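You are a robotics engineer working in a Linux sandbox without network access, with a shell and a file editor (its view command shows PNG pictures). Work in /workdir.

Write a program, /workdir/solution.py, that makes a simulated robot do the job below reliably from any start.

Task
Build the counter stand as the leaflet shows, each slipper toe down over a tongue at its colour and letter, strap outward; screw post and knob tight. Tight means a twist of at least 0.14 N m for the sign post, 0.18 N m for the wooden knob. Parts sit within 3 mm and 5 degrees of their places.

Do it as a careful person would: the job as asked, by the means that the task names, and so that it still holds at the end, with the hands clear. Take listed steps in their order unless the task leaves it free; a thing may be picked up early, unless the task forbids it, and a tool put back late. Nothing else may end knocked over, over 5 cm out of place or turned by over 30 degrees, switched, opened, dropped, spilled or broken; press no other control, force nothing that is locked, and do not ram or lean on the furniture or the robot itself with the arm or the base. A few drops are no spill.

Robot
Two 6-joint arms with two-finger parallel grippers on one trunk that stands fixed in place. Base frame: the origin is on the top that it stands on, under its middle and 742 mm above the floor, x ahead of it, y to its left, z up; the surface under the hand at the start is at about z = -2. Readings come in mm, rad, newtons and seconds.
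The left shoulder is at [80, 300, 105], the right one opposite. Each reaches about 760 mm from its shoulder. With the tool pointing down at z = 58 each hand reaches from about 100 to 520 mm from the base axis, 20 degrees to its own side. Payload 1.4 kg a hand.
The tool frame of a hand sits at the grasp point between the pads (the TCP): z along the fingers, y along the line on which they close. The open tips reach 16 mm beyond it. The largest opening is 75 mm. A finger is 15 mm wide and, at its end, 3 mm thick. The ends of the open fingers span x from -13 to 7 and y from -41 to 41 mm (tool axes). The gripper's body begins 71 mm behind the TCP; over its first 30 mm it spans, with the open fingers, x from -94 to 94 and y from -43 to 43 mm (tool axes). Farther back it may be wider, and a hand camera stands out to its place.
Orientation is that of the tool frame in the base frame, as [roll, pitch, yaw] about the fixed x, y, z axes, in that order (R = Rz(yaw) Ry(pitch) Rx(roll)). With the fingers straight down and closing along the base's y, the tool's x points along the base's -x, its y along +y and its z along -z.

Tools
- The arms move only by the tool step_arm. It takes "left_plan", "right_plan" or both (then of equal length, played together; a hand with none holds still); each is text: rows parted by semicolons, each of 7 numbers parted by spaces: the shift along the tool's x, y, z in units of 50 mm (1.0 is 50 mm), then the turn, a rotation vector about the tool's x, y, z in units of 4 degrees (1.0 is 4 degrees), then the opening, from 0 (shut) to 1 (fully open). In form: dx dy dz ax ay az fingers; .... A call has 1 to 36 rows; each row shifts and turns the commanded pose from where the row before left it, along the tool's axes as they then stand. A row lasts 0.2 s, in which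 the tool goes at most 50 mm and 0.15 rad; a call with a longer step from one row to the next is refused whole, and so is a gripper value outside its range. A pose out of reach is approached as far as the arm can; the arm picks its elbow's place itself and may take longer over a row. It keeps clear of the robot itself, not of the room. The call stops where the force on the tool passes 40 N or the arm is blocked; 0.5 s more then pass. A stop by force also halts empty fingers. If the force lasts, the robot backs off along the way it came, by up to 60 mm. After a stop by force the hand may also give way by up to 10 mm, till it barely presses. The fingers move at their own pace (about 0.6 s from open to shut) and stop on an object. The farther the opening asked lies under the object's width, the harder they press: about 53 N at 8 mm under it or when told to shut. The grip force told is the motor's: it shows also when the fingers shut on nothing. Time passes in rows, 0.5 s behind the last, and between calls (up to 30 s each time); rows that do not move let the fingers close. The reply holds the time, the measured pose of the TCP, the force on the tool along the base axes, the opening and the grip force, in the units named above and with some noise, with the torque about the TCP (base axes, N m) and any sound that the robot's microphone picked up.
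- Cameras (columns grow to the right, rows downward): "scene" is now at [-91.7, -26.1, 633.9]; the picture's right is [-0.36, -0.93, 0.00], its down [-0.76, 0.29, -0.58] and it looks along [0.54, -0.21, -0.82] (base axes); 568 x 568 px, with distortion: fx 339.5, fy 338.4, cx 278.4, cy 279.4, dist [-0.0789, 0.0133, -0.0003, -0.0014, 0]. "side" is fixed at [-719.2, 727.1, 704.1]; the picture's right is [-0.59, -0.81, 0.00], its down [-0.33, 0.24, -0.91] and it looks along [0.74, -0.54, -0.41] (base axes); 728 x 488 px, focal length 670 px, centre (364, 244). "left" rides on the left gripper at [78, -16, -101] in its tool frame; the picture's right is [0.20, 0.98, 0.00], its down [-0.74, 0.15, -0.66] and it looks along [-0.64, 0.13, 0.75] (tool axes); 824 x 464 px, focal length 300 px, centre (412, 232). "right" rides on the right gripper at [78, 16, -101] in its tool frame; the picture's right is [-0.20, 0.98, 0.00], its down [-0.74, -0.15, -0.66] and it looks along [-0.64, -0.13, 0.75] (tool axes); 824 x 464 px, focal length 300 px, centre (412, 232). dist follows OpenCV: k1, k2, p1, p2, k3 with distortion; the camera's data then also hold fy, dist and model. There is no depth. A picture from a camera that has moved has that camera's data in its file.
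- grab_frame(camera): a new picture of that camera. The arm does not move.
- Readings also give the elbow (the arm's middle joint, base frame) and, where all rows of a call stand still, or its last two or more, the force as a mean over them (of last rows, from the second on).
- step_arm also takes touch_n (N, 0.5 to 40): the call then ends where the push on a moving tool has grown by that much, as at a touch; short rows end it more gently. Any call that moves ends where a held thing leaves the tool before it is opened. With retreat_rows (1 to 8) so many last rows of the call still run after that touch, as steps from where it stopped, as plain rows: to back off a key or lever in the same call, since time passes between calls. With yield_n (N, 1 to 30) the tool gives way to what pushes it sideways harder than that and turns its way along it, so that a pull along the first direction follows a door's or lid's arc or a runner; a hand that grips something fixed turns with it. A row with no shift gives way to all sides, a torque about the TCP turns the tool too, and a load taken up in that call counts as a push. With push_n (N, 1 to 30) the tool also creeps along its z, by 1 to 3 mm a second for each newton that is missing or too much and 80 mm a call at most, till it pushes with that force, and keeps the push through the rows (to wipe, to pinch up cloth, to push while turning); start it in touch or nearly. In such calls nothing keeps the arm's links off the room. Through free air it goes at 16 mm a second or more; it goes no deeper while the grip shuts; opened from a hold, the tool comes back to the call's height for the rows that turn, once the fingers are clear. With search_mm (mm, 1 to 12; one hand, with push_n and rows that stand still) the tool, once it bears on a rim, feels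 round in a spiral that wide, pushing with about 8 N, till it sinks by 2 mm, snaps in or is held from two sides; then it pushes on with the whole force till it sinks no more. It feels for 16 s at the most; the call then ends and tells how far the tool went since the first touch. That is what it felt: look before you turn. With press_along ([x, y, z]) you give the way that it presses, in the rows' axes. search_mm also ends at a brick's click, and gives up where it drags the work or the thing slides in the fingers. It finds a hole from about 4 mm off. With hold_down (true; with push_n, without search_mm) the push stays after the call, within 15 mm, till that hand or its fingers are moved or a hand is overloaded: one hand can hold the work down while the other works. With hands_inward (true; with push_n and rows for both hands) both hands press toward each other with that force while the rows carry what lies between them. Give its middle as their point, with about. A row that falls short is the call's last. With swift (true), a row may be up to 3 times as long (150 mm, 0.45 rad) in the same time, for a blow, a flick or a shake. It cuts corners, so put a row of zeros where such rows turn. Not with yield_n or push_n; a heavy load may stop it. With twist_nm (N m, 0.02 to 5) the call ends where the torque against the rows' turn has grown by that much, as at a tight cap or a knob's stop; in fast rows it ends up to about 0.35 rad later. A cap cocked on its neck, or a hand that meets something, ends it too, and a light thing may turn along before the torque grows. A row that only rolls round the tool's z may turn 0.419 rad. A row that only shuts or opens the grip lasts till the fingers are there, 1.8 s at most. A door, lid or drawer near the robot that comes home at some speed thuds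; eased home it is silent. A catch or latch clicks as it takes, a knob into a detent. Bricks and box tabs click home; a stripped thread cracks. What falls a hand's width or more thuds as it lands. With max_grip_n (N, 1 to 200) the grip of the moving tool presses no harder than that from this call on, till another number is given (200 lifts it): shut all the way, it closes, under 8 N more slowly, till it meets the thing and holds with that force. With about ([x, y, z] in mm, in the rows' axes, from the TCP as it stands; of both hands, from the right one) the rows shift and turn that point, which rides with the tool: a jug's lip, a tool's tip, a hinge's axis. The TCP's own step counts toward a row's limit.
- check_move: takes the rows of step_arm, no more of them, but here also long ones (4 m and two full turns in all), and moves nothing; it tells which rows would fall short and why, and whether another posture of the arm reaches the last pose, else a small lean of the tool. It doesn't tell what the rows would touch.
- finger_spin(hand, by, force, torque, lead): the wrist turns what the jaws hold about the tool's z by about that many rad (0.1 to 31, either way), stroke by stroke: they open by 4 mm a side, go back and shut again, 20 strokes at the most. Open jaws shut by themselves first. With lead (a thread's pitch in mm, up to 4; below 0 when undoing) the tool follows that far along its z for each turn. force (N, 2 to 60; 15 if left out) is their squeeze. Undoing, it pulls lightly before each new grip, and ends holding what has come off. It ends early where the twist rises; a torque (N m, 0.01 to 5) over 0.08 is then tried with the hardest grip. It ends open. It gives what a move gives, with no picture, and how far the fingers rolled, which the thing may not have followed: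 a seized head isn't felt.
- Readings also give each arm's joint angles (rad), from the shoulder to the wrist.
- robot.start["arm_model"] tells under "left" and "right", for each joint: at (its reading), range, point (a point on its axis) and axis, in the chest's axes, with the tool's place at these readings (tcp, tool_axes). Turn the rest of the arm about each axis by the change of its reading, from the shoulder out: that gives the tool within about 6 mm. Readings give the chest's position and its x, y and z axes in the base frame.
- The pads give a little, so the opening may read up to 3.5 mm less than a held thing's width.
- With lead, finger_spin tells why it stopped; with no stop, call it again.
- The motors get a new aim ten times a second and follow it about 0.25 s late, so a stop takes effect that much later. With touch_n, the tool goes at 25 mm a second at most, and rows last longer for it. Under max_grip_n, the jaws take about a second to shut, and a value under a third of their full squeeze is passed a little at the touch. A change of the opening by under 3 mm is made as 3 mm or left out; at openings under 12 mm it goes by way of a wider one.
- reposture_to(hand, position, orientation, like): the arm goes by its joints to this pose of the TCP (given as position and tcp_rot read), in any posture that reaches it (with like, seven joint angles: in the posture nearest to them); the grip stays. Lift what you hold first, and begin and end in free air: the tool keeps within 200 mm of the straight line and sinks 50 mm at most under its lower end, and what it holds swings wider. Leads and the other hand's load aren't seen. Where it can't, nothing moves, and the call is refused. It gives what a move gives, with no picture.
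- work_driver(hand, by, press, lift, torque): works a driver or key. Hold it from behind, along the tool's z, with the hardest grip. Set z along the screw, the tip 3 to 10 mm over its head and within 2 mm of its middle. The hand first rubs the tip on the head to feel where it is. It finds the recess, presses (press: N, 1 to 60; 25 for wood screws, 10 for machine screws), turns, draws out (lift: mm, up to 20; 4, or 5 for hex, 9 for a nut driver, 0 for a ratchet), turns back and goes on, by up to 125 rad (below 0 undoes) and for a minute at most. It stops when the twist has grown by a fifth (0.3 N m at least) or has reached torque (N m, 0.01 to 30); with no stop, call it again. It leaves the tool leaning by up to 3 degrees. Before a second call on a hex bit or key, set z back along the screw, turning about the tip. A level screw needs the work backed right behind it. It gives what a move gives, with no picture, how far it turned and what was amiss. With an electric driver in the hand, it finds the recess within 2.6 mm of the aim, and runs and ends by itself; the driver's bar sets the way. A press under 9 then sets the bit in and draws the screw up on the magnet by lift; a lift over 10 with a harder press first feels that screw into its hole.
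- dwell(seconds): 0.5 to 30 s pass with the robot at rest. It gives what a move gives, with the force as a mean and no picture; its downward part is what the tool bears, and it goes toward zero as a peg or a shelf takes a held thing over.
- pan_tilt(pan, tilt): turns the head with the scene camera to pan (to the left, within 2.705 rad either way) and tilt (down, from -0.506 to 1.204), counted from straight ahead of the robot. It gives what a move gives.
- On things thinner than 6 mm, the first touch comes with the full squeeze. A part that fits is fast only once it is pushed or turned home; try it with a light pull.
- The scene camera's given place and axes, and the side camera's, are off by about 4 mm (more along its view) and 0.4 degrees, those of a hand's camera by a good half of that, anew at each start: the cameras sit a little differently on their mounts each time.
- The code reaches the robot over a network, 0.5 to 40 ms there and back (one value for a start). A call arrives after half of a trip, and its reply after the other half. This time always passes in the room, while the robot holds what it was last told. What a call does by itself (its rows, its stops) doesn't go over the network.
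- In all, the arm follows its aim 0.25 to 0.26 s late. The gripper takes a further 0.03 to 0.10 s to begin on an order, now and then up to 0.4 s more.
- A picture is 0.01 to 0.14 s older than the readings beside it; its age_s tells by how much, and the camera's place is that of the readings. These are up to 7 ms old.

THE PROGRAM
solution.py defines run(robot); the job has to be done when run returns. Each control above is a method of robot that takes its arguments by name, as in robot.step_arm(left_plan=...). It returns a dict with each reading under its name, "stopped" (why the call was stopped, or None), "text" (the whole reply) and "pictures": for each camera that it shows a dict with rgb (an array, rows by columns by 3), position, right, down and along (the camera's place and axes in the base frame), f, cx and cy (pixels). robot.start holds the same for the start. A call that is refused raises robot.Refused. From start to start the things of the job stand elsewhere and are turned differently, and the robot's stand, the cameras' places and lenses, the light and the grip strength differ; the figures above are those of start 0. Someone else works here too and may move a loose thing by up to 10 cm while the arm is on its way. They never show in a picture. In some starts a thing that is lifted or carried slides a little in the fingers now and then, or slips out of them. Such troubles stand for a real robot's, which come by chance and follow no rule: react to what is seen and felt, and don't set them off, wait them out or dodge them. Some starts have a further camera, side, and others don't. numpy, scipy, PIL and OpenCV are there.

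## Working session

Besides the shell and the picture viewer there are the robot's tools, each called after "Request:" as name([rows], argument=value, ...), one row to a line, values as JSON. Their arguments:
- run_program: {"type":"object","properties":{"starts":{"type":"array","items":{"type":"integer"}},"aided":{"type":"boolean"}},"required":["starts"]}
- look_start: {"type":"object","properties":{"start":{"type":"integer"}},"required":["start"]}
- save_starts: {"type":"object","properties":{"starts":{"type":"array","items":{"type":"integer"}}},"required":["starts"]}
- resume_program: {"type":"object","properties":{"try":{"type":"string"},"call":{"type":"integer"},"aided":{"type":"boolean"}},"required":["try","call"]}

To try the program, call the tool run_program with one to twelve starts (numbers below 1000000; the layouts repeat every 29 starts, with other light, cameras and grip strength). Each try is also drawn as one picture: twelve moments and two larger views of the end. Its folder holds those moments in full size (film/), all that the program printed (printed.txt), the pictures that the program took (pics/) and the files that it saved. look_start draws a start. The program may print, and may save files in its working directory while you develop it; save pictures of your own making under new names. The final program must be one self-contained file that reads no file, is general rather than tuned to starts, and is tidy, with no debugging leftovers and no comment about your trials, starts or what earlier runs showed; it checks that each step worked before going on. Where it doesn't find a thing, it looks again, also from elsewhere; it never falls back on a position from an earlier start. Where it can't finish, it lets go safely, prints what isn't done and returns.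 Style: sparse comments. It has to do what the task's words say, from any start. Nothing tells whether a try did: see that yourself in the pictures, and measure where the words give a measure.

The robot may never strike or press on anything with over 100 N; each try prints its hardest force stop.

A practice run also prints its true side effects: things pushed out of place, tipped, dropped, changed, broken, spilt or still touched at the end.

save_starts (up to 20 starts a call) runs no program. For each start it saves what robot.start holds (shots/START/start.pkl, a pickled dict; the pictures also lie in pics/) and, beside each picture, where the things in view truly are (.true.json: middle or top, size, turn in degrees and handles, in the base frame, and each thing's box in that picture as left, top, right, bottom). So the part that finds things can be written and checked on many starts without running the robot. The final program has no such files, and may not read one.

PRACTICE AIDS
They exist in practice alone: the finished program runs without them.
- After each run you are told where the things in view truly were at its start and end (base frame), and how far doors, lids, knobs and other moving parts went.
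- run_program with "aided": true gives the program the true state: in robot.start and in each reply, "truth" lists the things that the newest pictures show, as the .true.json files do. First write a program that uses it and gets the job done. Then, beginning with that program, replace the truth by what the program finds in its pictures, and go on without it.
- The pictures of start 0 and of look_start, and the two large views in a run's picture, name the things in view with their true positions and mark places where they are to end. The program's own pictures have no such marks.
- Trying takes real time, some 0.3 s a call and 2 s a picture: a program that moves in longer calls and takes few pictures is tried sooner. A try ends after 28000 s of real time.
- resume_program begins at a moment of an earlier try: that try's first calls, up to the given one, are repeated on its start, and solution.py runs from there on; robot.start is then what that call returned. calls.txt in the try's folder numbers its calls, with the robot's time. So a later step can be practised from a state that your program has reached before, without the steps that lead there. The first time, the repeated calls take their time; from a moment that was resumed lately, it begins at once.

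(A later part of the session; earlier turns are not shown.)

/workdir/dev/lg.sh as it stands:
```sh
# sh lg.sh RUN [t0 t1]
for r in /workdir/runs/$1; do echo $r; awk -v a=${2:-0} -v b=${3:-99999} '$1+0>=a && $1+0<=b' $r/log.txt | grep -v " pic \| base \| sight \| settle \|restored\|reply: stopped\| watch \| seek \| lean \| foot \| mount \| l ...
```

```bash
cd /workdir/dev; cat carry.py
```

```text
# Taking a part, passing it from hand to hand where the grip does not suit its place, and watching it.

STEADY, LOOSE = (0.6, 0.2, 0.6, 0.4, 1.5, 0.4), (2, 1, 2, 1.5, 3, 1.5)


class Goal:
    """A pose on the stand, reached straight down from rise above it, with room for a clockwise twist there."""

    def __init__(self, base, T, rise, cost, twist):
        self.base, self.local, self.rise, self.cost, self.twist = base, inv(base()) @ T, rise, cost, twist

    @property
    def T(self):
        return self.base() @ self.local


def offset(thing, T):
    return at(inv(T), thing.place[:3, 3])


def opening(width):
    return min(width + (12 if width < 10 else 16), 75)


def backed(W, way, far):
    """Tool poses drawn back along the fingers (way 0), straight up (1), or between the two."""
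    d = way * UP - (1 - way) * W[..., :3, 2]
    out = W.copy()
    out[..., :3, 3] += far * d / (np.linalg.norm(d, axis=-1, keepdims=True) + 1e-9)
    return out


def price(arm, thing, W, widths, rise, lenient=0):
    """Cost of each tool pose for taking or leaving the thing there, and the best way to back off."""
    best, ways = np.full(len(W), np.inf), np.zeros(len(W))
    for way in (0, 0.5, 1):
        q, room = arm.chain.ik(np.stack([W, backed(W, 1, rise / 2), backed(W, 1, rise), backed(W, way, 36)], 1))
        room, clear = room.min(1) + 0.012 * min(lenient, 2), np.zeros(len(W))
        todo = (room > 0.01) & np.isinf(best) & (way == 0 or thing.name != "post")
        for width in np.unique(widths[todo]):
            i = np.flatnonzero(todo & (widths == width))
            space = arm.space(hand_balls(min(width + 10, 75), 7), [thing.name], True)
            gaps = space.gaps(q[i].reshape(-1, 6), 25).reshape(len(i), 4, 2, -1)
            gaps[:, :, 1, -2 * len(FINGER_BALLS):] = 8 + 8 * (gaps[:, :, 1, -2 * len(FINGER_BALLS):] - 8)
            clear[i] = gaps.min((1, 2, 3)) + lenient
        ok = todo & (clear > 8)
        best[ok] = 0.12 / (room[ok] + 0.03) + 5 / (clear[ok] - 5.5) + 0.3 * way + 2 * np.maximum(q[ok, 0, 1] - 0.7, 0)
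        ways[ok] = way
    return best, ways


class Carrier(Scout):
    HANDOVER = 3.0

    def goal(self, T, rise, cost=0.0, twist=0.0):
        return Goal(self.rig.cal.base, T, rise, cost, twist)

    def place_costs(self, arm, thing, G, widths, goals, lenient=0):
        W = np.concatenate([goal.T @ G for goal in goals])
        rise, widths = np.repeat([goal.rise for goal in goals], len(G))[:, None], np.tile(widths, len(goals))
        cost, ways = price(arm, thing, W, widths, rise, lenient)
        for share, forfeit in ((0.5, np.inf), (1, 3), (1.5, 1), (2, 0.5)) if goals[0].twist else ():
            ok = np.isfinite(cost)
            W = np.concatenate([goal.T @ pose(rz(-goal.twist * share)) @ G for goal in goals])
            cost[ok] += np.where(np.isinf(price(arm, thing, W[ok], widths[ok], 0, lenient)[0]), forfeit, 0)
        return cost.reshape(len(goals), -1) + [[goal.cost] for goal in goals], ways.reshape(len(goals), -1)

    def sharing(self, thing, G, width):
        """Cost of each of the thing's grasps for a second hand, while one holds it by G."""
        if not hasattr(thing, "hands"):
            hands = [np.vstack([hand_balls(opening(w)), PALM_BALLS - [0, 0, 40, 0]]) for w in thing.widths]
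            thing.hands = np.array([at(g, h[:, :3]) for g, h in zip(thing.grasps, hands)]), hands[0][:, 3]
        first = hand_balls(opening(width))
        facing = thing.grasps[:, :3, 2] @ G[:3, 2]
        cost, i = np.full(len(facing), np.inf), np.flatnonzero((facing < 0.5) & (thing.costs < MAKESHIFT))
        clear = ball_gaps(thing.hands[0][i], thing.hands[1], at(G, first[:, :3]), first[:, 3]).min((1, 2), initial=40)
        cost[i] = np.where(clear > 9, 8 / np.maximum(clear - 5, 1) + np.maximum(facing[i], 0) * 3, np.inf)
        return cost + self.HANDOVER

    def values(self, thing, goals, depth):
        """For each arm and grasp, the cost of getting the thing to a goal with at most depth handovers."""
        some, like = thing.kinds
        values = [self.place_costs(arm, thing, thing.grasps[some], thing.widths[some], goals)[0].min(0)[like] + thing.costs
                  for arm in self.rig.arms]
        if depth and not hasattr(type(thing), "pairs"):
            type(thing).pairs = np.array([self.sharing(thing, G, w) for G, w in zip(thing.grasps, thing.widths)])
        for _ in range(depth):
            values = [np.minimum(values[k], (thing.pairs + values[1 - k]).min(1) + thing.costs) for k in (0, 1)]
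        return values

    def bring(self, thing, goals):
        """Get the thing into a hand that can set it at one of the goals; gives that goal and the way to back off."""
        for _ in range(12):
            if not thing.hand:
                self.take(thing, goals)
                continue
            cost, ways = self.place_costs(thing.hand, thing, inv(thing.grip)[None], np.array([thing.width]), goals)
            k = int(cost.argmin())
            note("bring", thing.name, thing.hand.name, cost.min())
            if cost.min() < 6 or not self.hand_over(thing, goals, cost.min()):
                if np.isfinite(cost.min()):
                    return goals[k], ways[k, 0]
                self.put_down(thing, goals)
        raise Trouble("no way to bring the %s to its place" % thing.name)

    def holds(self, thing):
        """The tool's poses for the thing's grasps; on a fallen thing they are shallower where the table is in the way."""
        W = thing.T @ thing.grasps
        if thing.fallen:
            W = np.array([above(T, width, self.level(thing, T[:3, 3]), UP, 8) for T, width in zip(W, thing.widths)])
        return W

    def pick_costs(self, thing, goals):
        """Cost of the whole way to a goal for each arm and first grasp, and the ways to approach."""
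        W = self.holds(thing)
        costs, ways = zip(*(price(arm, thing, W, thing.widths, thing.lift, thing.cramped) for arm in self.rig.arms))
        for depth in (0, 2):
            total = np.array(costs) + np.minimum(self.values(thing, goals, depth), MAKESHIFT + thing.costs) + thing.misses
            if total.min() < 7:
                break
        return total, np.array(ways)

    def take(self, thing, goals):
        rig, rack = self.rig, self.rig.things["rack"]
        holder = rack if thing in rack.seats else thing
        self.glance(holder)
        self.make_sure(holder)
        total, ways = self.pick_costs(thing, goals)
        k, g = np.unravel_index(total.argmin(), total.shape)
        draggable = thing.pad and holder is thing and thing.drags < 3 + thing.cramped
        if draggable and total[k, g] > MAKESHIFT and self.drag(thing, goals):
            return
        if thing.cramped < 6 and (np.isinf(total[k, g]) or thing.misses[k, g] > thing.cramped + 1):
            thing.cramped += 2
            return
        if np.isinf(total[k, g]):
            holder.rough = True
            raise Trouble("neither hand can take the %s" % thing.name)
        arm, G, width, way = rig.arms[k], thing.grasps[g], thing.widths[g], ways[k, g]
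        note("TAKE", thing.name, arm.name, "grasp", g, G[:3, 3], G[:3, 2], width, "cost", total[k, g], way)
        self.set_jaws(arm, opening(width))
        planned = self.holds(thing)[g]
        thing.misses[k] += 0.7 * (np.abs(thing.grasps - G).max((1, 2)) < 0.4)
        try:
            self.approach(arm, planned, way)
        except Blocked:
            return self.get_clear(arm)
        if self.glance(holder):
            thing.misses = 0 * thing.misses
            return
        view = arm.look()
        rig.sight_base(view)
        rig.loosen(thing, [4, 4, 1.5, 2, 2, 5] if thing.fallen else thing.spread, thing.level_axes(thing.T))
        fit = rig.sight(thing, view, 0.7 if thing.misses[k, g] < 1 else 0.35)
        if not fit.ok and fit.shown > 30:
            holder.rough = True
            return
        W = self.holds(thing)[g]
        cost = price(arm, thing, W[None], np.array([width]), thing.lift, thing.cramped + 2)[0][0]
        if apart(W, planned)[0] > 12 or np.isinf(cost):
            return
        flat = np.ptp(at(thing.T, thing.points)[:, 2]) < 6
        squaring, width = thing.gripped(G, width)
        if self.close_on(arm, shifted(W, -3 * flat * UP), way, width, thing):
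            rack.fill({tongue: seat for tongue, seat in rack.seats.items() if tongue is not thing})
            if thing.soft:
                arm.grip(9, 5)
            self.attach(thing, arm, width, thing.T @ squaring)
            thing.source, thing.misses, thing.cramped = thing.T, 0 * thing.misses, 0
            arm.line(shifted(arm.T, thing.lift * thing.rising()), 9)
            if total[k, g] > MAKESHIFT:
                self.put_down(thing, goals)

    def approach(self, arm, W, way):
        """Go to where the fingers can slide on to W: from behind it, or failing that from beside it."""
        q, room = arm.chain.ik(np.array([backed(W, way, far) for far in (60, 48, 36, 18, 0)]))
        self.give_way(arm, q, 50)
        try:
            self.travel(arm, q[np.argmax(np.where(room > 0, arm.space().clearance(q, 14), -99)[:3])], q[3:])
        except Blocked:
            poses = [backed(W, way, far) @ pose(p=[x, 0, 0]) for far in (45, 30) for x in (-25, 25, -38, 38)]
            beside, room = arm.chain.ik(np.array(poses))
            clear = np.where(room > 0, arm.space().clearance(beside, 14), 0)
            if clear.max() < 5:
                raise
            self.travel(arm, beside[clear.argmax()], q[3:])

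    def travel(self, arm, q, onward=()):
        self.give_way(arm, q, 25)
        if not arm.space().path(arm.q, q, 20, 25):
            self.give_way(arm, q, np.inf)
        arm.goto(q, onward)

    def get_clear(self, arm):
        for _ in range(2):
            if arm.space().clearance(arm.q)[0] < 4:
                if not arm.held:
                    arm.jaws(max(arm.opening, arm.gap + 10))
                self.withdraw(arm)

    def set_jaws(self, arm, gap):
        """Have the empty fingers go to that gap, once nothing lies between them."""
        for _ in range(2):
            if gap < arm.gap and min(arm.space(hand_balls(g)).clearance(arm.q)[0] for g in np.linspace(gap, arm.gap, 4)) < 2:
                self.withdraw(arm)
        arm.opening = gap
        if not gap:
            arm.grip(20)

    def close_on(self, arm, W, way, width, thing):
        start, wide = arm.T, arm.opening
        stop = arm.trace([backed(W, way, 30), backed(W, way, 1.5)], 10)
        miss = at(inv(W), arm.T[:3, 3])
        if not stop and (abs(miss[1]) > 1 or np.linalg.norm(miss) > 2):
            stop = np.linalg.norm(miss) > 13 or arm.line(W, 2)
        if not stop:
            arm.grip(thing.squeeze, 2 if thing.squeeze > 20 else 9)
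        note("closed", arm.gap, width, arm.squeeze, miss, untwist(inv(W) @ arm.T) * [1, 1, 1, 57, 57, 57])
        if not stop and max(width - thing.give, 0.3 * width) < arm.gap < width + 5:
            return True
        arm.jaws(wide)
        arm.line(start)
        arm.learn()
        return False

    def attach(self, thing, arm, width, T):
        thing.hand, thing.width, thing.grip, arm.held = arm, width, inv(arm.T) @ T, thing
        thing.squash(inv(thing.grip), min(arm.gap / width, 1))

    def check_held(self, thing, spread=LOOSE, beside=None):
        rig = self.rig
        thing.squash(inv(thing.grip), min(thing.hand.gap / thing.width, 1))
        views = [thing.hand.look(), thing.hand.other.look()]
        for view in views:
            rig.sight_base(view)
            if beside:
                rig.sight(beside, view)
        rig.loosen(thing, spread)
        fits = {view: rig.sight(thing, view) for view in views}
        seen = any(fit.ok for fit in fits.values())
        if thing.hand.gap < 0.3 * thing.width and not seen:
            thing.hand.lose()
        views = [view for view in views if fits[view].ok or not self.blends(view, thing)]
        # A rod that has slid along itself shows it only at its ends.
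        need = 0.9 if isinstance(thing, Post) and spread is LOOSE else 0
        if (seen or len(views) < 2) and all(fits[v].ok and fits[v].share > need or fits[v].shown < 30 for v in views):
            return
        if self.seek_in_hand(thing, views[::-1]):
            rig.loosen(thing, LOOSE)
            seen = any([rig.sight(thing, view).ok for view in views[::-1]])
        if not seen:
            raise Trouble("the %s is not in the hand as expected" % thing.name)

    def blends(self, view, thing):
        """Whether something of the thing's own colour lies behind it; that line of sight is avoided from then on."""
        C, (own, near) = at(inv(view.T) @ thing.place, thing.points), np.zeros((2, view.h, view.w), np.uint8)
        view.hide(C, 1, own)
        view.hide(C, int(20 * view.f[0] / max(C[:, 2].mean(), 60)), near)
        evidence = self.evidence(view, thing)[near > 0]
        if (evidence > 0).sum() <= 0.8 * own.sum() + 0.2 * np.count_nonzero(evidence):
            return False
        self.shun(view.arm, thing)
        note("BLENDS", view.arm.name, *self.rig.backdrops[-1])
        return True

    def shun(self, arm, thing):
        self.rig.backdrops.append((thing.colour, unit(at(thing.place, thing.middle) - arm.camera()[:3, 3])))

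    def seek_in_hand(self, thing, views):
        """Find how far the thing has swung and slid between the pads; tells whether its outline bears that out."""
        clues, tool = [(view, self.evidence(view, thing)) for view in views], thing.hand.T

        def slid(x):
            return tool @ pose(ry(x[2] * DEG), [x[0], 0, x[1]]) @ thing.grip

        def value(x):
            return sum(agreement(view, thing, slid(x), evidence)[0] for view, evidence in clues) - np.abs(x).sum() / 1000

        def refined(x):
            T = slid(x)
            for reach in (16, 8):
                stiff, shares = np.linalg.inv(variance(np.multiply(LOOSE, reach / 7), inv(T) @ tool)), []
                for view in views:
                    fit = self.rig.fit(thing, view, T, np.linalg.inv(stiff) + variance([1, 1, 1, 0.5, 0.5, 0.5]), reach)
                    T, stiff = fit.T, stiff + fit.info
                    shares.append(fit.met / (fit.shown + 20))
            return np.mean(shares) - np.abs(x).sum() / 700, T

        X = np.array(list(product(range(-24, 25, 12), range(-24, 25, 12), range(-90, 91, 6))))
        values, found = np.array([value(x) for x in X]), [refined((0, 0, 0))]
        for _ in range(12):
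            x = X[values.argmax()]
            values -= 0.08 * (np.abs(X - x).max(1) <= 12) + (X == x).all(1)
            found.append(refined(max((x + d for d in product((-4, 0, 4), (-4, 0, 4), (-2, 2))), key=value)))
        merit, T = max(found, key=lambda option: option[0])
        note("SLID", thing.name, untwist(inv(tool) @ T @ inv(thing.grip)) * [1, 1, 1, 57, 57, 57], merit, found[0][0])
        if merit > 0.35:
            thing.grip = inv(tool) @ T
        return merit > 0.35

    def release(self, thing, way, gap=None):
        arm = thing.hand
        arm.let_go()
        arm.jaws(gap or min(thing.width + 10, 75))
        self.withdraw(arm, way)

    def withdraw(self, arm, way=None):
        """Back off by the planned way if there is one within reach, else by the clearest."""
        start, shares = arm.T, (0.15, 0.3, 0.6, 1, 1)
        anywhere = [shifted(start, 45 * unit(d)) for d in (-start[:3, 2], UP, *self.rig.rng.normal(size=(200, 3)))]
        for poses in [anywhere] if way is None else [[backed(start, way, far) for far in (36, 48, 60)], anywhere]:
            q, room = arm.chain.ik(np.array([[blend(start, T, s) for s in shares] for T in poses]))
            clear = arm.space().clearance(q.reshape(-1, 6), 12).reshape(room.shape).sum(1)
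            clear += arm.space(hand_balls(0)).clearance(q[:, -1], 4) / 2
            if room.min(1).max() > -0.02:
                return arm.line(poses[np.argmax(np.where(room.min(1) > -0.02, clear, -np.inf))], 12)

    def put_down(self, thing, goals=None):
        """Lay what a hand holds on a free spot from which it can be brought to the goals; the knob may go on the rack."""
        rig, arm, rack, n = self.rig, thing.hand, self.rig.things["rack"], 8000 if thing.swings else 3000
        rests = rig.rng.integers(int(isinstance(thing, Post)), len(thing.rests), n)
        T = np.tile(np.eye(4), (n, 1, 1))
        T[:, :3, :3] = spin(2, rig.rng.uniform(0, 2 * np.pi, n))
        T[:, :3, 3] = rig.rng.uniform([140, -560, rig.floor + 1], [520, 560, rig.floor + 1], (n, 3))
        raised = (np.arange(n) < 600) & (rests == 0) & isinstance(thing, Knob) & (not rack.seats)
        T[raised, :3, 3] = at(rack.T, np.outer(rig.rng.integers(-2, 3, raised.sum()), [0, 40, 0]) + 23 * UP)
        T = T @ np.array([pose(p=at(rest, thing.middle) * [-1, -1, 0]) @ rest for rest in thing.rests])[rests]
        T[:, :3, :3] = T[:, :3, :3] @ spin(2, rig.rng.uniform(0, 2 * np.pi, n) * bool(thing.swings))
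        room = np.where(raised, 11, self.room(thing, T))
        cost, ways = price(arm, thing, T @ inv(thing.grip), np.full(n, thing.width), 30, 2)
        cost += np.where(room > 10, 40 / np.maximum(room, 1), np.inf) + 4 * (rests > 0)
        order, kinds = np.argsort(cost + rig.rng.uniform(0, 2, n))[:np.isfinite(cost).sum()], rests - raised
        spots = np.array([k for kind in np.unique(kinds) for k in order[kinds[order] == kind][:30]], int)
        if not len(spots):
            raise Trouble("no room to put the %s down" % thing.name)
        values = self.values(thing, goals, 2) if goals else ()
        for k in spots if goals else ():
            cost[k] += self.prospect(thing, T[k], values)
        k = spots[cost[spots].argmin()]
        note("PUT DOWN", thing.name, T[k, :3, 3], rests[k], cost[k])
        self.travel(arm, arm.chain.ik(shifted(T[k], 30 * UP) @ inv(thing.grip))[0])
        arm.line(shifted(T[k], -2 * UP) @ inv(thing.grip), 5)
        self.release(thing, ways[k])
        thing.T[2, 3] = T[k, 2, 3] - 1
        thing.rough, thing.fallen = not raised[k], rests[k] > 0 or isinstance(thing, Tongue)

    def drag(self, thing, goals):
        """Draw a flat thing that no hand can take to a better spot with the tips of the shut fingers; it trails behind them."""
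        rig, n, best = self.rig, 3000, (np.inf,)
        ways = rig.rng.uniform(-120, 120, (n, 3)) * [1, 1, 0]
        top = at(thing.T, thing.pad) + 100 * UP
        top[2] -= min(ray_entry(solid, top, -UP[None], 0)[0] for solid in thing.solids(thing.T))
        askew = wrap(heading(top - at(thing.T, thing.middle)) - np.arctan2(ways[:, 1], ways[:, 0]))
        T = np.tile(np.eye(4), (3, n, 1, 1))
        for S, share in zip(T, (0.4, 0.7, 1)):
            S[:, :3, :3] = spin(2, 2 * np.arctan(np.tan(askew / 2) * np.exp(-share * np.linalg.norm(ways, axis=1) / 130)) - askew)
            S[:, :3, 3] = top + share * ways
        T = T @ shifted(thing.T, -top)
        room, values, hand = self.room(thing, T).min(0), self.values(thing, goals, 2), hand_balls(0)
        W = np.tile(np.eye(4), (5, n, 1, 1))
        W[..., :3, :3] = R = Rot.from_euler("ZYZ", rig.rng.uniform([0, 115, 0], [360, 180, 360], (n, 3)) * DEG).as_matrix()
        tip = hand[(R[:, 2] @ hand[:, :3].T - hand[:, 3]).argmin(1)]
        for S, (share, rise) in zip(W, ((0, 30), (0, 0), (0.5, 0), (1, 0), (1, 30))):
            S[:, :3, 3] = top + share * ways + (rise + tip[:, 3:]) * UP - np.einsum("nij,nj->ni", R, tip[:, :3])
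        for arm in (arm for arm in rig.arms if not arm.held):
            (q, reach), space = arm.chain.ik(W), arm.space(hand_balls(0, 12), [thing.name], True)
            for k in np.flatnonzero((reach.min(0) > 0.05) & (tip[:, 2] > 5) & (room > min(15, self.room(thing, thing.T))))[:150]:
                clear = space.clearance(q[:, k], 30).min()
                if clear > 10:
                    cost = self.prospect(thing, T[2, k], values) + 40 / (clear - 5) + 60 / (max(room[k], 0) + 5)
                    cost += abs(np.linalg.norm(ways[k]) - 80) / 15
                    best = min(best, (cost + np.linalg.norm(T[2, k, :3, 3] - arm.chain.foot) / 50, k, arm))
        if np.isinf(best[0]):
            return False
        _, k, arm = best
        note("DRAG", thing.name, arm.name, best[0], ways[k], W[0, k, :3, 2], thing.T[:3, 3], T[2, k, :3, 3], heading(thing.T[:3, 1]), heading(T[2, k, :3, 1]))
        self.set_jaws(arm, 0)
        self.approach(arm, W[1, k], 1)
        arm.trace([W[0, k], W[1, k]], 8)
        arm.trace([W[1, k], W[3, k], W[3, k], W[4, k]], 6, np.outer([3, 3, 0, 0], -UP) + np.outer([0, 2.5, 0, 0], unit(ways[k])))
        thing.T, thing.rough, thing.fallen, thing.drags = T[2, k], True, True, thing.drags + 1
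        return True

    def room(self, thing, T):
        """How far the thing at these poses is from all others, and from the end of what is known to be table."""
        P = thing.cloud[:, :3] @ np.swapaxes(T[..., :3, :3], -1, -2) + T[..., None, :3, 3]
        solids = self.rig.arms[0].space(ignore=[thing.name]).solids
        inside = 30 - (P[..., :2] @ self.rig.table[:, :2].T + self.rig.table[:, 2]).max((-1, -2))
        return np.min([inside] + [(solid_distance(s, P) - thing.cloud[:, 3]).min(-1) for s in solids], 0)

    def prospect(self, thing, T, values):
        """Cost of taking the thing from T once the stand is full."""
        self.rig.fixed["slippers"] = [drum(self.rig.cal.base(), 114, 0, 166)]
        costs = [(price(arm, thing, T @ thing.grasps, thing.widths, thing.lift)[0] + v).min()
                 for arm, v in zip(self.rig.arms, values)]
        del self.rig.fixed["slippers"]
        return min(50, *costs)

    def meetings(self, thing, G):
        """Postures in which the hand that has the thing offers it so that the other can take it by G, best first."""
        giver, taker, rng, n = thing.hand, thing.hand.other, self.rig.rng, 12000
        T = np.tile(np.eye(4), (n, 1, 1))
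        T[:, :3, :3] = Rot.random(n, rng).as_matrix()
        T[:, :3, 3] = rng.uniform([170, -130, 110], [480, 130, 380], (n, 3)) - T[:, :3, :3] @ thing.middle
        back = pose(p=[0, 0, -55])
        (qa, ra), (qb, rb) = (arm.chain.ik(np.stack([T @ g, T @ g @ back], 1))
                              for arm, g in ((giver, inv(thing.grip)), (taker, G)))
        room = np.minimum(ra.min(1), rb.min(1))
        cost = 0.25 / np.maximum(room, 0.01) + travel(qa[:, 0], giver.q) / 900 + T[:, 2, 3] / 300
        found = []
        spaces = [giver.space(alone=True), taker.space(hand_balls(75), alone=True)]
        for i in [i for i in np.argsort(cost)[:120] if room[i] > 0.08]:
            if min(space.clearance(q[i], 31).min() for space, q in zip(spaces, (qa, qb))) > 30:
                both = [arm_balls(arm.chain, q[i, 0], PALM_BALLS[:2]) for arm, q in ((giver, qa), (taker, qb))]
                if ball_gaps(both[0][0], wary(both[0][1]), both[1][0], wary(both[1][1])).min() > 25:
                    found.append((cost[i], qa[i, 0]))
                    break
        return found

    def hand_over(self, thing, goals, limit):
        rig, giver, taker = self.rig, thing.hand, thing.hand.other
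        total = self.sharing(thing, inv(thing.grip), thing.width) + self.values(thing, goals, 1)[rig.arms.index(taker)]
        best = (limit + 1, None, None)
        for g in np.argsort(total)[:40]:
            if total[g] + 1.5 < best[0]:
                options = [(total[g] + cost, g, q) for cost, q in self.meetings(thing, thing.grasps[g])]
                best = min([best, *options], key=lambda option: option[0])
        _, g, q = best
        if g is None:
            return False
        G, width = thing.grasps[g], thing.widths[g]
        note("PASS", thing.name, "to", taker.name, g, G[:3, 3], G[:3, 2], width, total[g], best[0])
        self.give_way(giver, q, 40)
        self.travel(giver, q)
        self.set_jaws(taker, opening(width + 4))
        taker.goto(taker.chain.ik(backed(thing.place @ G, 0, 55))[0])
        self.check_held(thing)
        T = thing.place
        if np.isinf(self.sharing(thing, inv(thing.grip), thing.width - 8)[g]) or taker.chain.ik(T @ G)[1] < 0:
            return True
        if thing.soft:
            giver.grip(thing.squeeze)
        if self.close_on(taker, T @ G, 0, width, thing):
            giver.held = None
            if thing.soft:
                for arm, force in ((taker, 14), (giver, 3), (giver, 1)):
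                    arm.grip(force)
                giver.jaws(thing.width + 2)
            giver.jaws(opening(thing.width))
            if thing.soft:
                taker.grip(8)
            self.attach(thing, taker, width, T)
            giver.line(backed(giver.T, 0, 55), 14)
            self.check_held(thing)
        return True

    def watch(self, arm, points, names, postures):
        """Bring the idle hand's camera to where it sees the points from another side than the working hand's does."""
        rig, watcher, middle = self.rig, arm.other, np.mean(points, 0)
        own, (P, r) = unit(middle - arm.camera()[:3, 3]), arm.balls(np.array(postures))
        avoid = P, r + 25
        q, C = (a[:900] for a in watcher.viewpoints(points, 140, 480, 0, 70, count=20000))
        room = watcher.space()
        room.other = avoid
        q, C = np.vstack([watcher.q, q]), np.vstack([[watcher.camera()], C])
        free = np.concatenate([room.clearance(some, 27) > 26 for some in np.array_split(q, len(q) // 60 + 1)])
        stay, free[0] = free[0] and watcher.frames(points), True
        q, eyes = q[free], C[free, :3, 3]
        far = np.linalg.norm(middle - eyes, axis=1)
        rays = (middle - eyes) / far[:, None]
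        cost = far / 150 + 2.5 * (rays @ own) ** 2 + travel(q, watcher.q) / 1500
        cost += 3 * np.maximum(0.4 - np.abs(rays @ arm.T[:3, 1]), 0)
        cost += sum(3 * ramp(rays @ ray, 0.7, 0.95) for colour, ray in rig.backdrops if colour == arm.held.colour)
        cost[0] += -0.8 if stay else 99
        body = arm_balls(arm.chain, arm.q, hand_balls(arm.gap))
        order = np.argsort(cost)[:150]
        q, cost = q[order], cost[order]
        for weight, colour in ((4, None), (2, arm.held.colour)):
            cost += [weight * (1 - rig.visible(eye, points, body, names, colour).mean()) for eye in eyes[order]]
        note("watch", len(free), free.sum(), cost.min())
        if not (stay and order[cost.argmin()] == 0) and not watcher.take_best(q[order != 0], cost[order != 0], 24):
            watcher.park(postures)
```

```bash
cd /workdir; awk '$1+0>=1150 && $1+0<=1345' runs/054_start216/log.txt | grep -v " seek \| pic " | cut -c1-190 | head -100
```

```text
1152.1 closed 17.00 18.40 5.90 [-1.1 -1.9 -1.6] [-2.8 -2.6 0.7 0.3 -0.4 1.2]
1162.7   base left False 0 0.00 [0.00 0.00 0.00 0.00 0.00 0.00 0.00] 7.26
1162.7   base right True 81 0.98 [-0.13 0.05 0.40 0.04 -0.04 -0.01 -0.05] 0.37
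1162.7   sight teal slipper 2 left True 97 0.78 29 [-2.0 0.2 1.2 2.9 0.4 1.0 0.1] 8.25
1162.7   sight teal slipper 2 right True 138 0.96 22 [1.4 0.3 -1.1 0.8 0.7 0.1 0.1] 7.38
1162.7 bring teal slipper 2 left 1.06
1175.8 watch 884 279 3.42
1182.6   base left False 3 1.00 [0.02 -0.12 -0.09 -0.00 -0.00 0.00 -0.01] 7.38
1182.6   sight tongue 2 left False 0 0.00 6 [0.00 0.00 0.00 0.00 0.00 0.00 0.00] 7.38
1182.6   base right False 14 1.00 [-0.00 0.77 0.13 0.00 0.01 -0.03 -0.03] 7.38
1182.6   sight tongue 2 right True 57 0.98 6 [0.64 -0.09 0.21 0.03 0.15 -0.01 -0.39] 1.91
1182.6   sight teal slipper 2 left True 62 0.71 29 [-2.5 -2.6 0.4 1.2 0.7 1.2 0.2] 4.43
1182.6   sight teal slipper 2 right True 118 0.97 14 [2.2 2.2 -0.1 0.1 0.0 -0.6 -0.1] 2.73
1184.6   base left False 3 1.00 [0.01 0.02 0.02 0.00 -0.00 -0.00 0.00] 2.73
1184.6   sight tongue 2 left False 0 0.00 6 [0.00 0.00 0.00 0.00 0.00 0.00 0.00] 2.73
1184.6   base right False 15 1.00 [0.00 0.52 0.14 0.01 0.01 -0.02 0.00] 2.73
1184.6   sight tongue 2 right True 57 0.98 6 [0.21 -0.06 -0.08 -0.03 0.05 0.01 -0.38] 2.23
1184.6   sight teal slipper 2 left True 61 0.64 14 [-1.6 -0.2 0.3 0.4 0.8 1.1 0.4] 2.84
1184.6   sight teal slipper 2 right True 120 0.98 10 [0.67 0.33 -0.37 -0.08 -0.06 -0.14 -0.01] 1.10
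1190.8 threading [-1.8 -2.1 0.7] [3.7 0.3 3.0]
1190.8   base left False 3 1.00 [0.26 0.23 0.19 0.01 0.00 -0.01 -0.01] 1.10
1190.8   sight tongue 2 left False 0 0.00 8 [0.00 0.00 0.00 0.00 0.00 0.00 0.00] 1.10
1190.8   base right False 15 1.00 [-0.19 0.41 0.25 0.01 0.01 0.00 0.01] 1.10
1190.8   sight tongue 2 right True 40 0.97 6 [0.02 0.02 -0.06 -0.09 -0.07 0.05 -0.43] 1.69
1190.8   sight teal slipper 2 left True 58 0.51 14 [-1.5 0.1 0.5 0.4 -0.2 1.1 0.1] 1.99
1190.8   sight teal slipper 2 right True 144 0.93 9 [0.28 0.11 -0.14 -0.07 0.12 -0.42 0.04] 0.53
1190.8 threaded [-1.5 -2.3 1.1]
1197.7 lowered 18.40 13.20 mid -0.7 10.0 toe 1.3 4.4 up 0.2 lean -1.4 3.9 yaw -0.0
1201.2   base left False 11 1.00 [-0.26 -0.04 -0.05 -0.00 0.01 -0.00 0.00] 0.53
1201.2   base right False 4 1.00 [-0.03 0.33 -0.06 0.00 0.00 0.00 -0.01] 0.53
1201.2   sight teal slipper 2 left False 88 0.22 41 [3.3 -0.7 -0.3 -1.3 -1.5 1.9 -0.0] 0.53
1201.2   sight teal slipper 2 right False 140 0.35 24 [-13.3 -1.6 -9.0 7.2 -0.9 -11.0 0.4] 0.53
1205.9   base left True 77 0.97 [-0.30 -0.21 0.18 0.02 0.01 -0.07 -0.03] 0.76
1205.9   sight teal slipper 2 left True 140 0.92 30 [-16.9 5.5 -13.9 11.7 1.9 -15.4 -0.5] 26.18
1205.9 MOUNTED teal slipper 2 [-17.3 4.3 -13.1 11.3 1.7 -15.3]
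1205.9 REST 3 mid 15.2 -5.3 toe -4.6 4.7 up 2.5 lean 14.1 -7.1 yaw -1.2  true 
1216.8 RETAKE left 0.00 18.40 17.29
1216.8   base left False 12 1.00 [-0.12 0.02 0.07 -0.00 0.00 -0.00 0.00] 26.18
1216.8   base right False 0 0.00 [0.00 0.00 0.00 0.00 0.00 0.00 0.00] 26.18
1216.8   sight teal slipper 2 left True 42 0.65 44 [-1.8 1.6 -4.0 0.3 -0.0 -1.1 -0.1] 3.69
1216.8   sight teal slipper 2 right False 0 0.00 6 [0.00 0.00 0.00 0.00 0.00 0.00 0.00] 3.69
1216.8 MOUNTED teal slipper 2 [-1.8 1.4 -3.6 0.5 0.1 -1.1]
1224.5 closed 14.30 18.40 6.40 [0.7 0.2 -2.0] [1.1 0.6 1.1 0.2 0.0 0.2]
1224.5   base left False 15 1.00 [-0.27 -0.14 0.12 0.01 -0.01 0.01 0.02] 3.69
1224.5   base right False 0 0.00 [0.00 0.00 0.00 0.00 0.00 0.00 0.00] 3.69
1224.5   sight teal slipper 2 left False 12 0.74 29 [0.1 -0.3 1.8 1.1 -0.2 -0.2 0.0] 3.69
1224.5   sight teal slipper 2 right False 0 0.00 6 [0.00 0.00 0.00 0.00 0.00 0.00 0.00] 3.69
1224.5 SLID teal slipper 2 [0.5 0.9 -0.7 -0.9 -1.0 -0.1] 0.18 0.18
1224.5 CHECKPOINT 671 
1224.5 TROUBLE the teal slipper 2 is not in the hand as expected
1235.4 RETAKE left 0.00 18.40 18.64
1235.4   base left False 11 1.00 [-0.00 -0.12 -0.21 -0.01 -0.00 -0.00 -0.01] 3.69
1235.4   base right False 0 0.00 [0.00 0.00 0.00 0.00 0.00 0.00 0.00] 3.69
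1235.4   sight teal slipper 2 left True 29 0.77 44 [-0.04 -0.19 0.53 -1.01 -0.78 -0.35 -0.01] 0.28
1235.4   sight teal slipper 2 right False 0 0.00 6 [0.00 0.00 0.00 0.00 0.00 0.00 0.00] 0.28
1235.4 MOUNTED teal slipper 2 [-0.08 -0.16 0.61 -0.95 -0.53 -0.24]
1243.4 closed 14.30 18.40 7.10 [2.2 0.2 -2.2] [-0.86 -0.42 -0.92 0.10 -0.10 0.24]
1243.4   base left False 14 1.00 [-0.63 -0.21 0.17 0.01 0.00 0.01 0.03] 0.28
1243.4   base right False 0 0.00 [0.00 0.00 0.00 0.00 0.00 0.00 0.00] 0.28
1243.4   sight teal slipper 2 left False 13 0.86 29 [-0.4 -0.2 1.7 1.0 -0.2 -0.0 0.0] 0.28
1243.4   sight teal slipper 2 right False 0 0.00 6 [0.00 0.00 0.00 0.00 0.00 0.00 0.00] 0.28
1243.4 SLID teal slipper 2 [1.0 0.9 -0.6 -1.0 -0.8 -0.2] 0.20 0.20
1243.4 CHECKPOINT 682 
1243.4 TROUBLE the teal slipper 2 is not in the hand as expected
1254.8 RETAKE left 0.00 18.40 18.82
1254.8   base left False 12 1.00 [-0.27 -0.08 0.05 -0.00 0.00 -0.00 0.01] 0.28
1254.8   base right False 0 0.00 [0.00 0.00 0.00 0.00 0.00 0.00 0.00] 0.28
1254.8   sight teal slipper 2 left True 32 0.76 44 [-0.6 0.4 -0.5 0.4 1.2 -0.2 -0.0] 0.26
1254.8   sight teal slipper 2 right False 0 0.00 6 [0.00 0.00 0.00 0.00 0.00 0.00 0.00] 0.26
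1254.8 MOUNTED teal slipper 2 [-0.61 0.29 -0.50 0.36 0.91 -0.25]
1262.7 closed 14.30 18.40 6.90 [1.6 0.3 -2.2] [0.25 0.36 0.19 0.10 0.08 0.21]
1262.7   base left False 16 1.00 [-0.70 -0.02 0.29 0.00 0.01 0.00 0.03] 0.26
1262.7   base right False 0 0.00 [0.00 0.00 0.00 0.00 0.00 0.00 0.00] 0.26
1262.7   sight teal slipper 2 left False 14 0.78 29 [0.7 -0.5 2.1 1.2 -0.1 -0.7 0.0] 0.26
1262.7   sight teal slipper 2 right False 0 0.00 6 [0.00 0.00 0.00 0.00 0.00 0.00 0.00] 0.26
1262.7 SLID teal slipper 2 [0.6 1.1 -0.7 -0.9 -1.2 0.1] 0.19 0.19
1262.7 CHECKPOINT 693 
1262.7 TROUBLE the teal slipper 2 is not in the hand as expected
1273.2 RETAKE left 0.00 18.40 19.11
1273.2   base left False 10 1.00 [-1.1 -0.0 0.4 -0.0 0.0 0.0 0.0] 0.26
1273.2   base right False 0 0.00 [0.00 0.00 0.00 0.00 0.00 0.00 0.00] 0.26
1273.2   sight teal slipper 2 left True 31 0.74 45 [0.5 -0.3 0.5 0.2 -2.3 -0.1 0.0] 0.78
1273.2   sight teal slipper 2 right False 0 0.00 6 [0.00 0.00 0.00 0.00 0.00 0.00 0.00] 0.78
1273.2 MOUNTED teal slipper 2 [0.3 -0.2 0.4 0.2 -1.7 -0.1]
1281.1 closed 14.30 18.40 6.70 [0.6 0.5 -2.0] [2.0 0.5 0.4 0.3 0.3 0.4]
1281.1   base left False 15 1.00 [0.22 0.27 0.11 0.00 -0.00 -0.00 -0.00] 0.78
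1281.1   base right False 0 0.00 [0.00 0.00 0.00 0.00 0.00 0.00 0.00] 0.78
1281.1   sight teal slipper 2 left False 13 0.81 28 [0.4 -0.3 1.3 0.7 -0.3 -0.5 0.0] 0.78
1281.1   sight teal slipper 2 right False 0 0.00 6 [0.00 0.00 0.00 0.00 0.00 0.00 0.00] 0.78
1281.1 SLID teal slipper 2 [0.58 0.64 -0.45 -0.72 -0.94 -0.24] 0.19 0.19
1281.1 CHECKPOINT 704 
1281.1 TROUBLE the teal slipper 2 is not in the hand as expected
1291.8 RETAKE left 0.00 18.40 19.30
1291.8   base left False 13 1.00 [-0.11 -0.17 -0.20 -0.01 0.00 -0.00 -0.01] 0.78
1291.8   base right False 0 0.00 [0.00 0.00 0.00 0.00 0.00 0.00 0.00] 0.78
1291.8   sight teal slipper 2 left True 30 0.78 44 [0.40 0.04 -0.15 -0.53 -0.20 0.05 -0.02] 0.34
1291.8   sight teal slipper 2 right False 0 0.00 6 [0.00 0.00 0.00 0.00 0.00 0.00 0.00] 0.34
1291.8 MOUNTED teal slipper 2 [0.36 0.02 -0.07 -0.49 -0.12 0.15]
1299.8 closed 13.80 18.40 8.10 [-0.2 0.7 -1.9] [1.2 -0.0 0.4 0.1 0.1 0.1]
1299.8   base left False 15 1.00 [-0.40 0.02 0.19 0.01 0.00 0.01 0.03] 0.34
```

```bash
cd /workdir/dev; sh lg.sh 054_start205 540 800; grep -h "SIGN AT END\|sign off" ../runs/054_start21[27]/log.txt
```

```text
/workdir/runs/054_start205
 554.9 closed 35.90 54.00 9.50 [-0.9 -0.9 -1.4] [-0.54 0.39 -0.65 -0.08 0.06 -0.17]
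 566.7    reply: heard thud
 570.1 right stopped in row 8 the held thing left the tool
 570.1 CHECKPOINT 324 
 570.1 TROUBLE the orange slipper 2 slipped out of the fingers
 585.6 DRAG orange slipper 2 right 72.76 [-67.9 5.1 0.0] [0.05 0.14 -0.99] [470.6 -161.8 53.9] [413.0 -176.4 53.9] 0.88 0.44
 614.3 DESYNC left [-47.9 2.1 12.1 -10.8 41.1 -22.0] 4.94 0.01
 622.0 TAKE orange slipper 2 right grasp 500 [15.0 -59.5 9.2] [-0.94 0.34 0.00] 18.40 cost 10.10 0.00
 636.7 closed 14.50 18.40 4.90 [-1.8 -0.9 -4.3] [-6.6 -4.9 -2.8 1.3 -1.4 -0.4]
 639.9 PASS orange slipper 2 to left 172 [0.4 22.0 10.0] [0.00 -0.94 0.34] 64.00 7.73 9.18
 639.9 CHECKPOINT 360 
 639.9 TROUBLE no clear way for the right arm
 648.1 PUT DOWN orange slipper 2 [337.0 -376.9 27.6] 4 4.95
 671.5 TAKE orange slipper 2 right grasp 502 [15.8 -56.8 9.2] [-0.98 0.17 0.00] 18.40 cost 8.53 0.00
 685.3 closed 13.10 18.40 6.00 [-1.1 -0.8 -2.8] [1.5 0.2 1.4 0.0 0.2 0.0]
 688.5 PASS orange slipper 2 to left 178 [0.4 22.0 10.0] [0.00 -0.98 -0.17] 64.00 7.80 9.20
 697.6 CHECKPOINT 388 
 697.6 TROUBLE no clear way for the left arm
 697.6 PASS orange slipper 2 to left 178 [0.4 22.0 10.0] [0.00 -0.98 -0.17] 64.00 7.80 9.15
 703.8 CHECKPOINT 390 
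 703.8 TROUBLE no clear way for the left arm
 703.8 PUT DOWN orange slipper 2 [310.8 -441.2 27.7] 4 5.11
 728.3 TAKE orange slipper 2 right grasp 497 [12.3 -64.3 9.2] [-0.77 0.64 0.00] 18.40 cost 8.39 0.00
 743.8 closed 14.60 18.40 5.20 [1.4 0.7 -1.3] [-0.40 -0.38 0.81 0.10 0.07 0.11]
 747.0 PASS orange slipper 2 to left 172 [0.4 22.0 10.0] [0.00 -0.94 0.34] 64.00 7.72 9.68
 769.0 closed 61.40 64.00 5.10 [1.4 -0.5 -2.3] [2.7 -0.6 -1.0 0.0 0.3 -0.5]
 779.3 PASS orange slipper 2 to right 6 [0.4 -58.0 18.7] [0.00 0.50 -0.87] 54.00 3.75 5.86
 798.6 closed 37.20 54.00 9.70 [0.3 0.1 -2.2] [-1.5 0.1 0.9 0.1 -0.3 0.2]
1340.6 sign off -0.91 0.00
1688.6 sign off -6.08 0.00
1701.7 sign off -0.86 0.90
1744.0 sign off -6.16 0.00
1760.5 sign off -0.39 0.49
1924.1 SIGN AT END -3.69
1611.4 sign off -1.00 0.00
1971.7 sign off -5.26 0.00
1996.2 sign off 0.41 0.00
2113.1 SIGN AT END -4.38
```

```bash
cd /workdir; for r in runs/054*; do echo $r $(grep -h "SIGN AT END\|sign off\|MOUNTED sign\|MOUNTED knob" $r/log.txt | awk '{ if ($2=="sign") printf "off%s ", $4; else if ($2=="SIGN") printf "END%s ", $5; else if ($3=="knob") printf "K "; else {gsub(/\]/,"",$NF); printf "d%s ", $NF} }'); done
```

```text
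runs/054_start203
runs/054_start205 d0.14 off-60.85 d0.03 off-30.23 d0.22 off-14.77 d-5.2 off-5.48 d-9.6 off-4.75 d-9.2 off-4.37 d-9.3 off-3.96 d-8.8 off-3.89 d-1.4 off-0.80 K d-1.3 d-1.5 END-1.81
runs/054_start206 d0.14 off-60.86 d0.64 off-29.80 d0.31 off-0.03 K d0.80 d-0.28 END1.14
runs/054_start207 d-0.12 off-61.11 d-0.65 off-0.54 K d0.2 d-0.29 END0.73
runs/054_start208 d0.12 off-0.88 K d0.40 d0.05 END0.25
runs/054_start209 d-0.04 off-31.03 d-0.77 off-0.77 K d0.27 d0.32 END0.40
runs/054_start211 d0.40 off59.40 d1.9 off2.18 d-0.5 off-2.97 d-0.89 off-0.46 K d-0.07 d-0.09 END0.52
runs/054_start212 d0.1 off-0.91 K d-4.0 off-6.08 d0.07 off-0.86 K d-5.4 off-6.16 d-0.12 off-0.39 K d-5.7 d0.11 END-3.69
runs/054_start213 d-9.8 off-10.82 d0.71 off0.22 K d-0.33 d-0.27 END0.67
runs/054_start215 d0.23 off-90.78 d0.78 off-44.59 d0.25 off-21.92 d-8.8 off-9.37 d-14.5 off-9.86 d-14.6 off-9.76 d-14.6 off-9.77 d-15.1 off-9.42 d-0.95 off-0.11 K d-0.61 d0.8 END1.27
runs/054_start216 d-0.10 off88.89 d-0.88 off43.64 d0.22 off22.04 d10.0 off10.95 d15.2 off10.44 d15.1 off10.16 d14.4 off10.12 d14.6 off10.02 d0.16 off0.42 K d0.28 d-0.75 END0.87
runs/054_start217 d-0.01 off-1.00 K d-3.3 off-5.26 d1.4 off0.41 K d-6.3 d-0.39 END-4.38
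```

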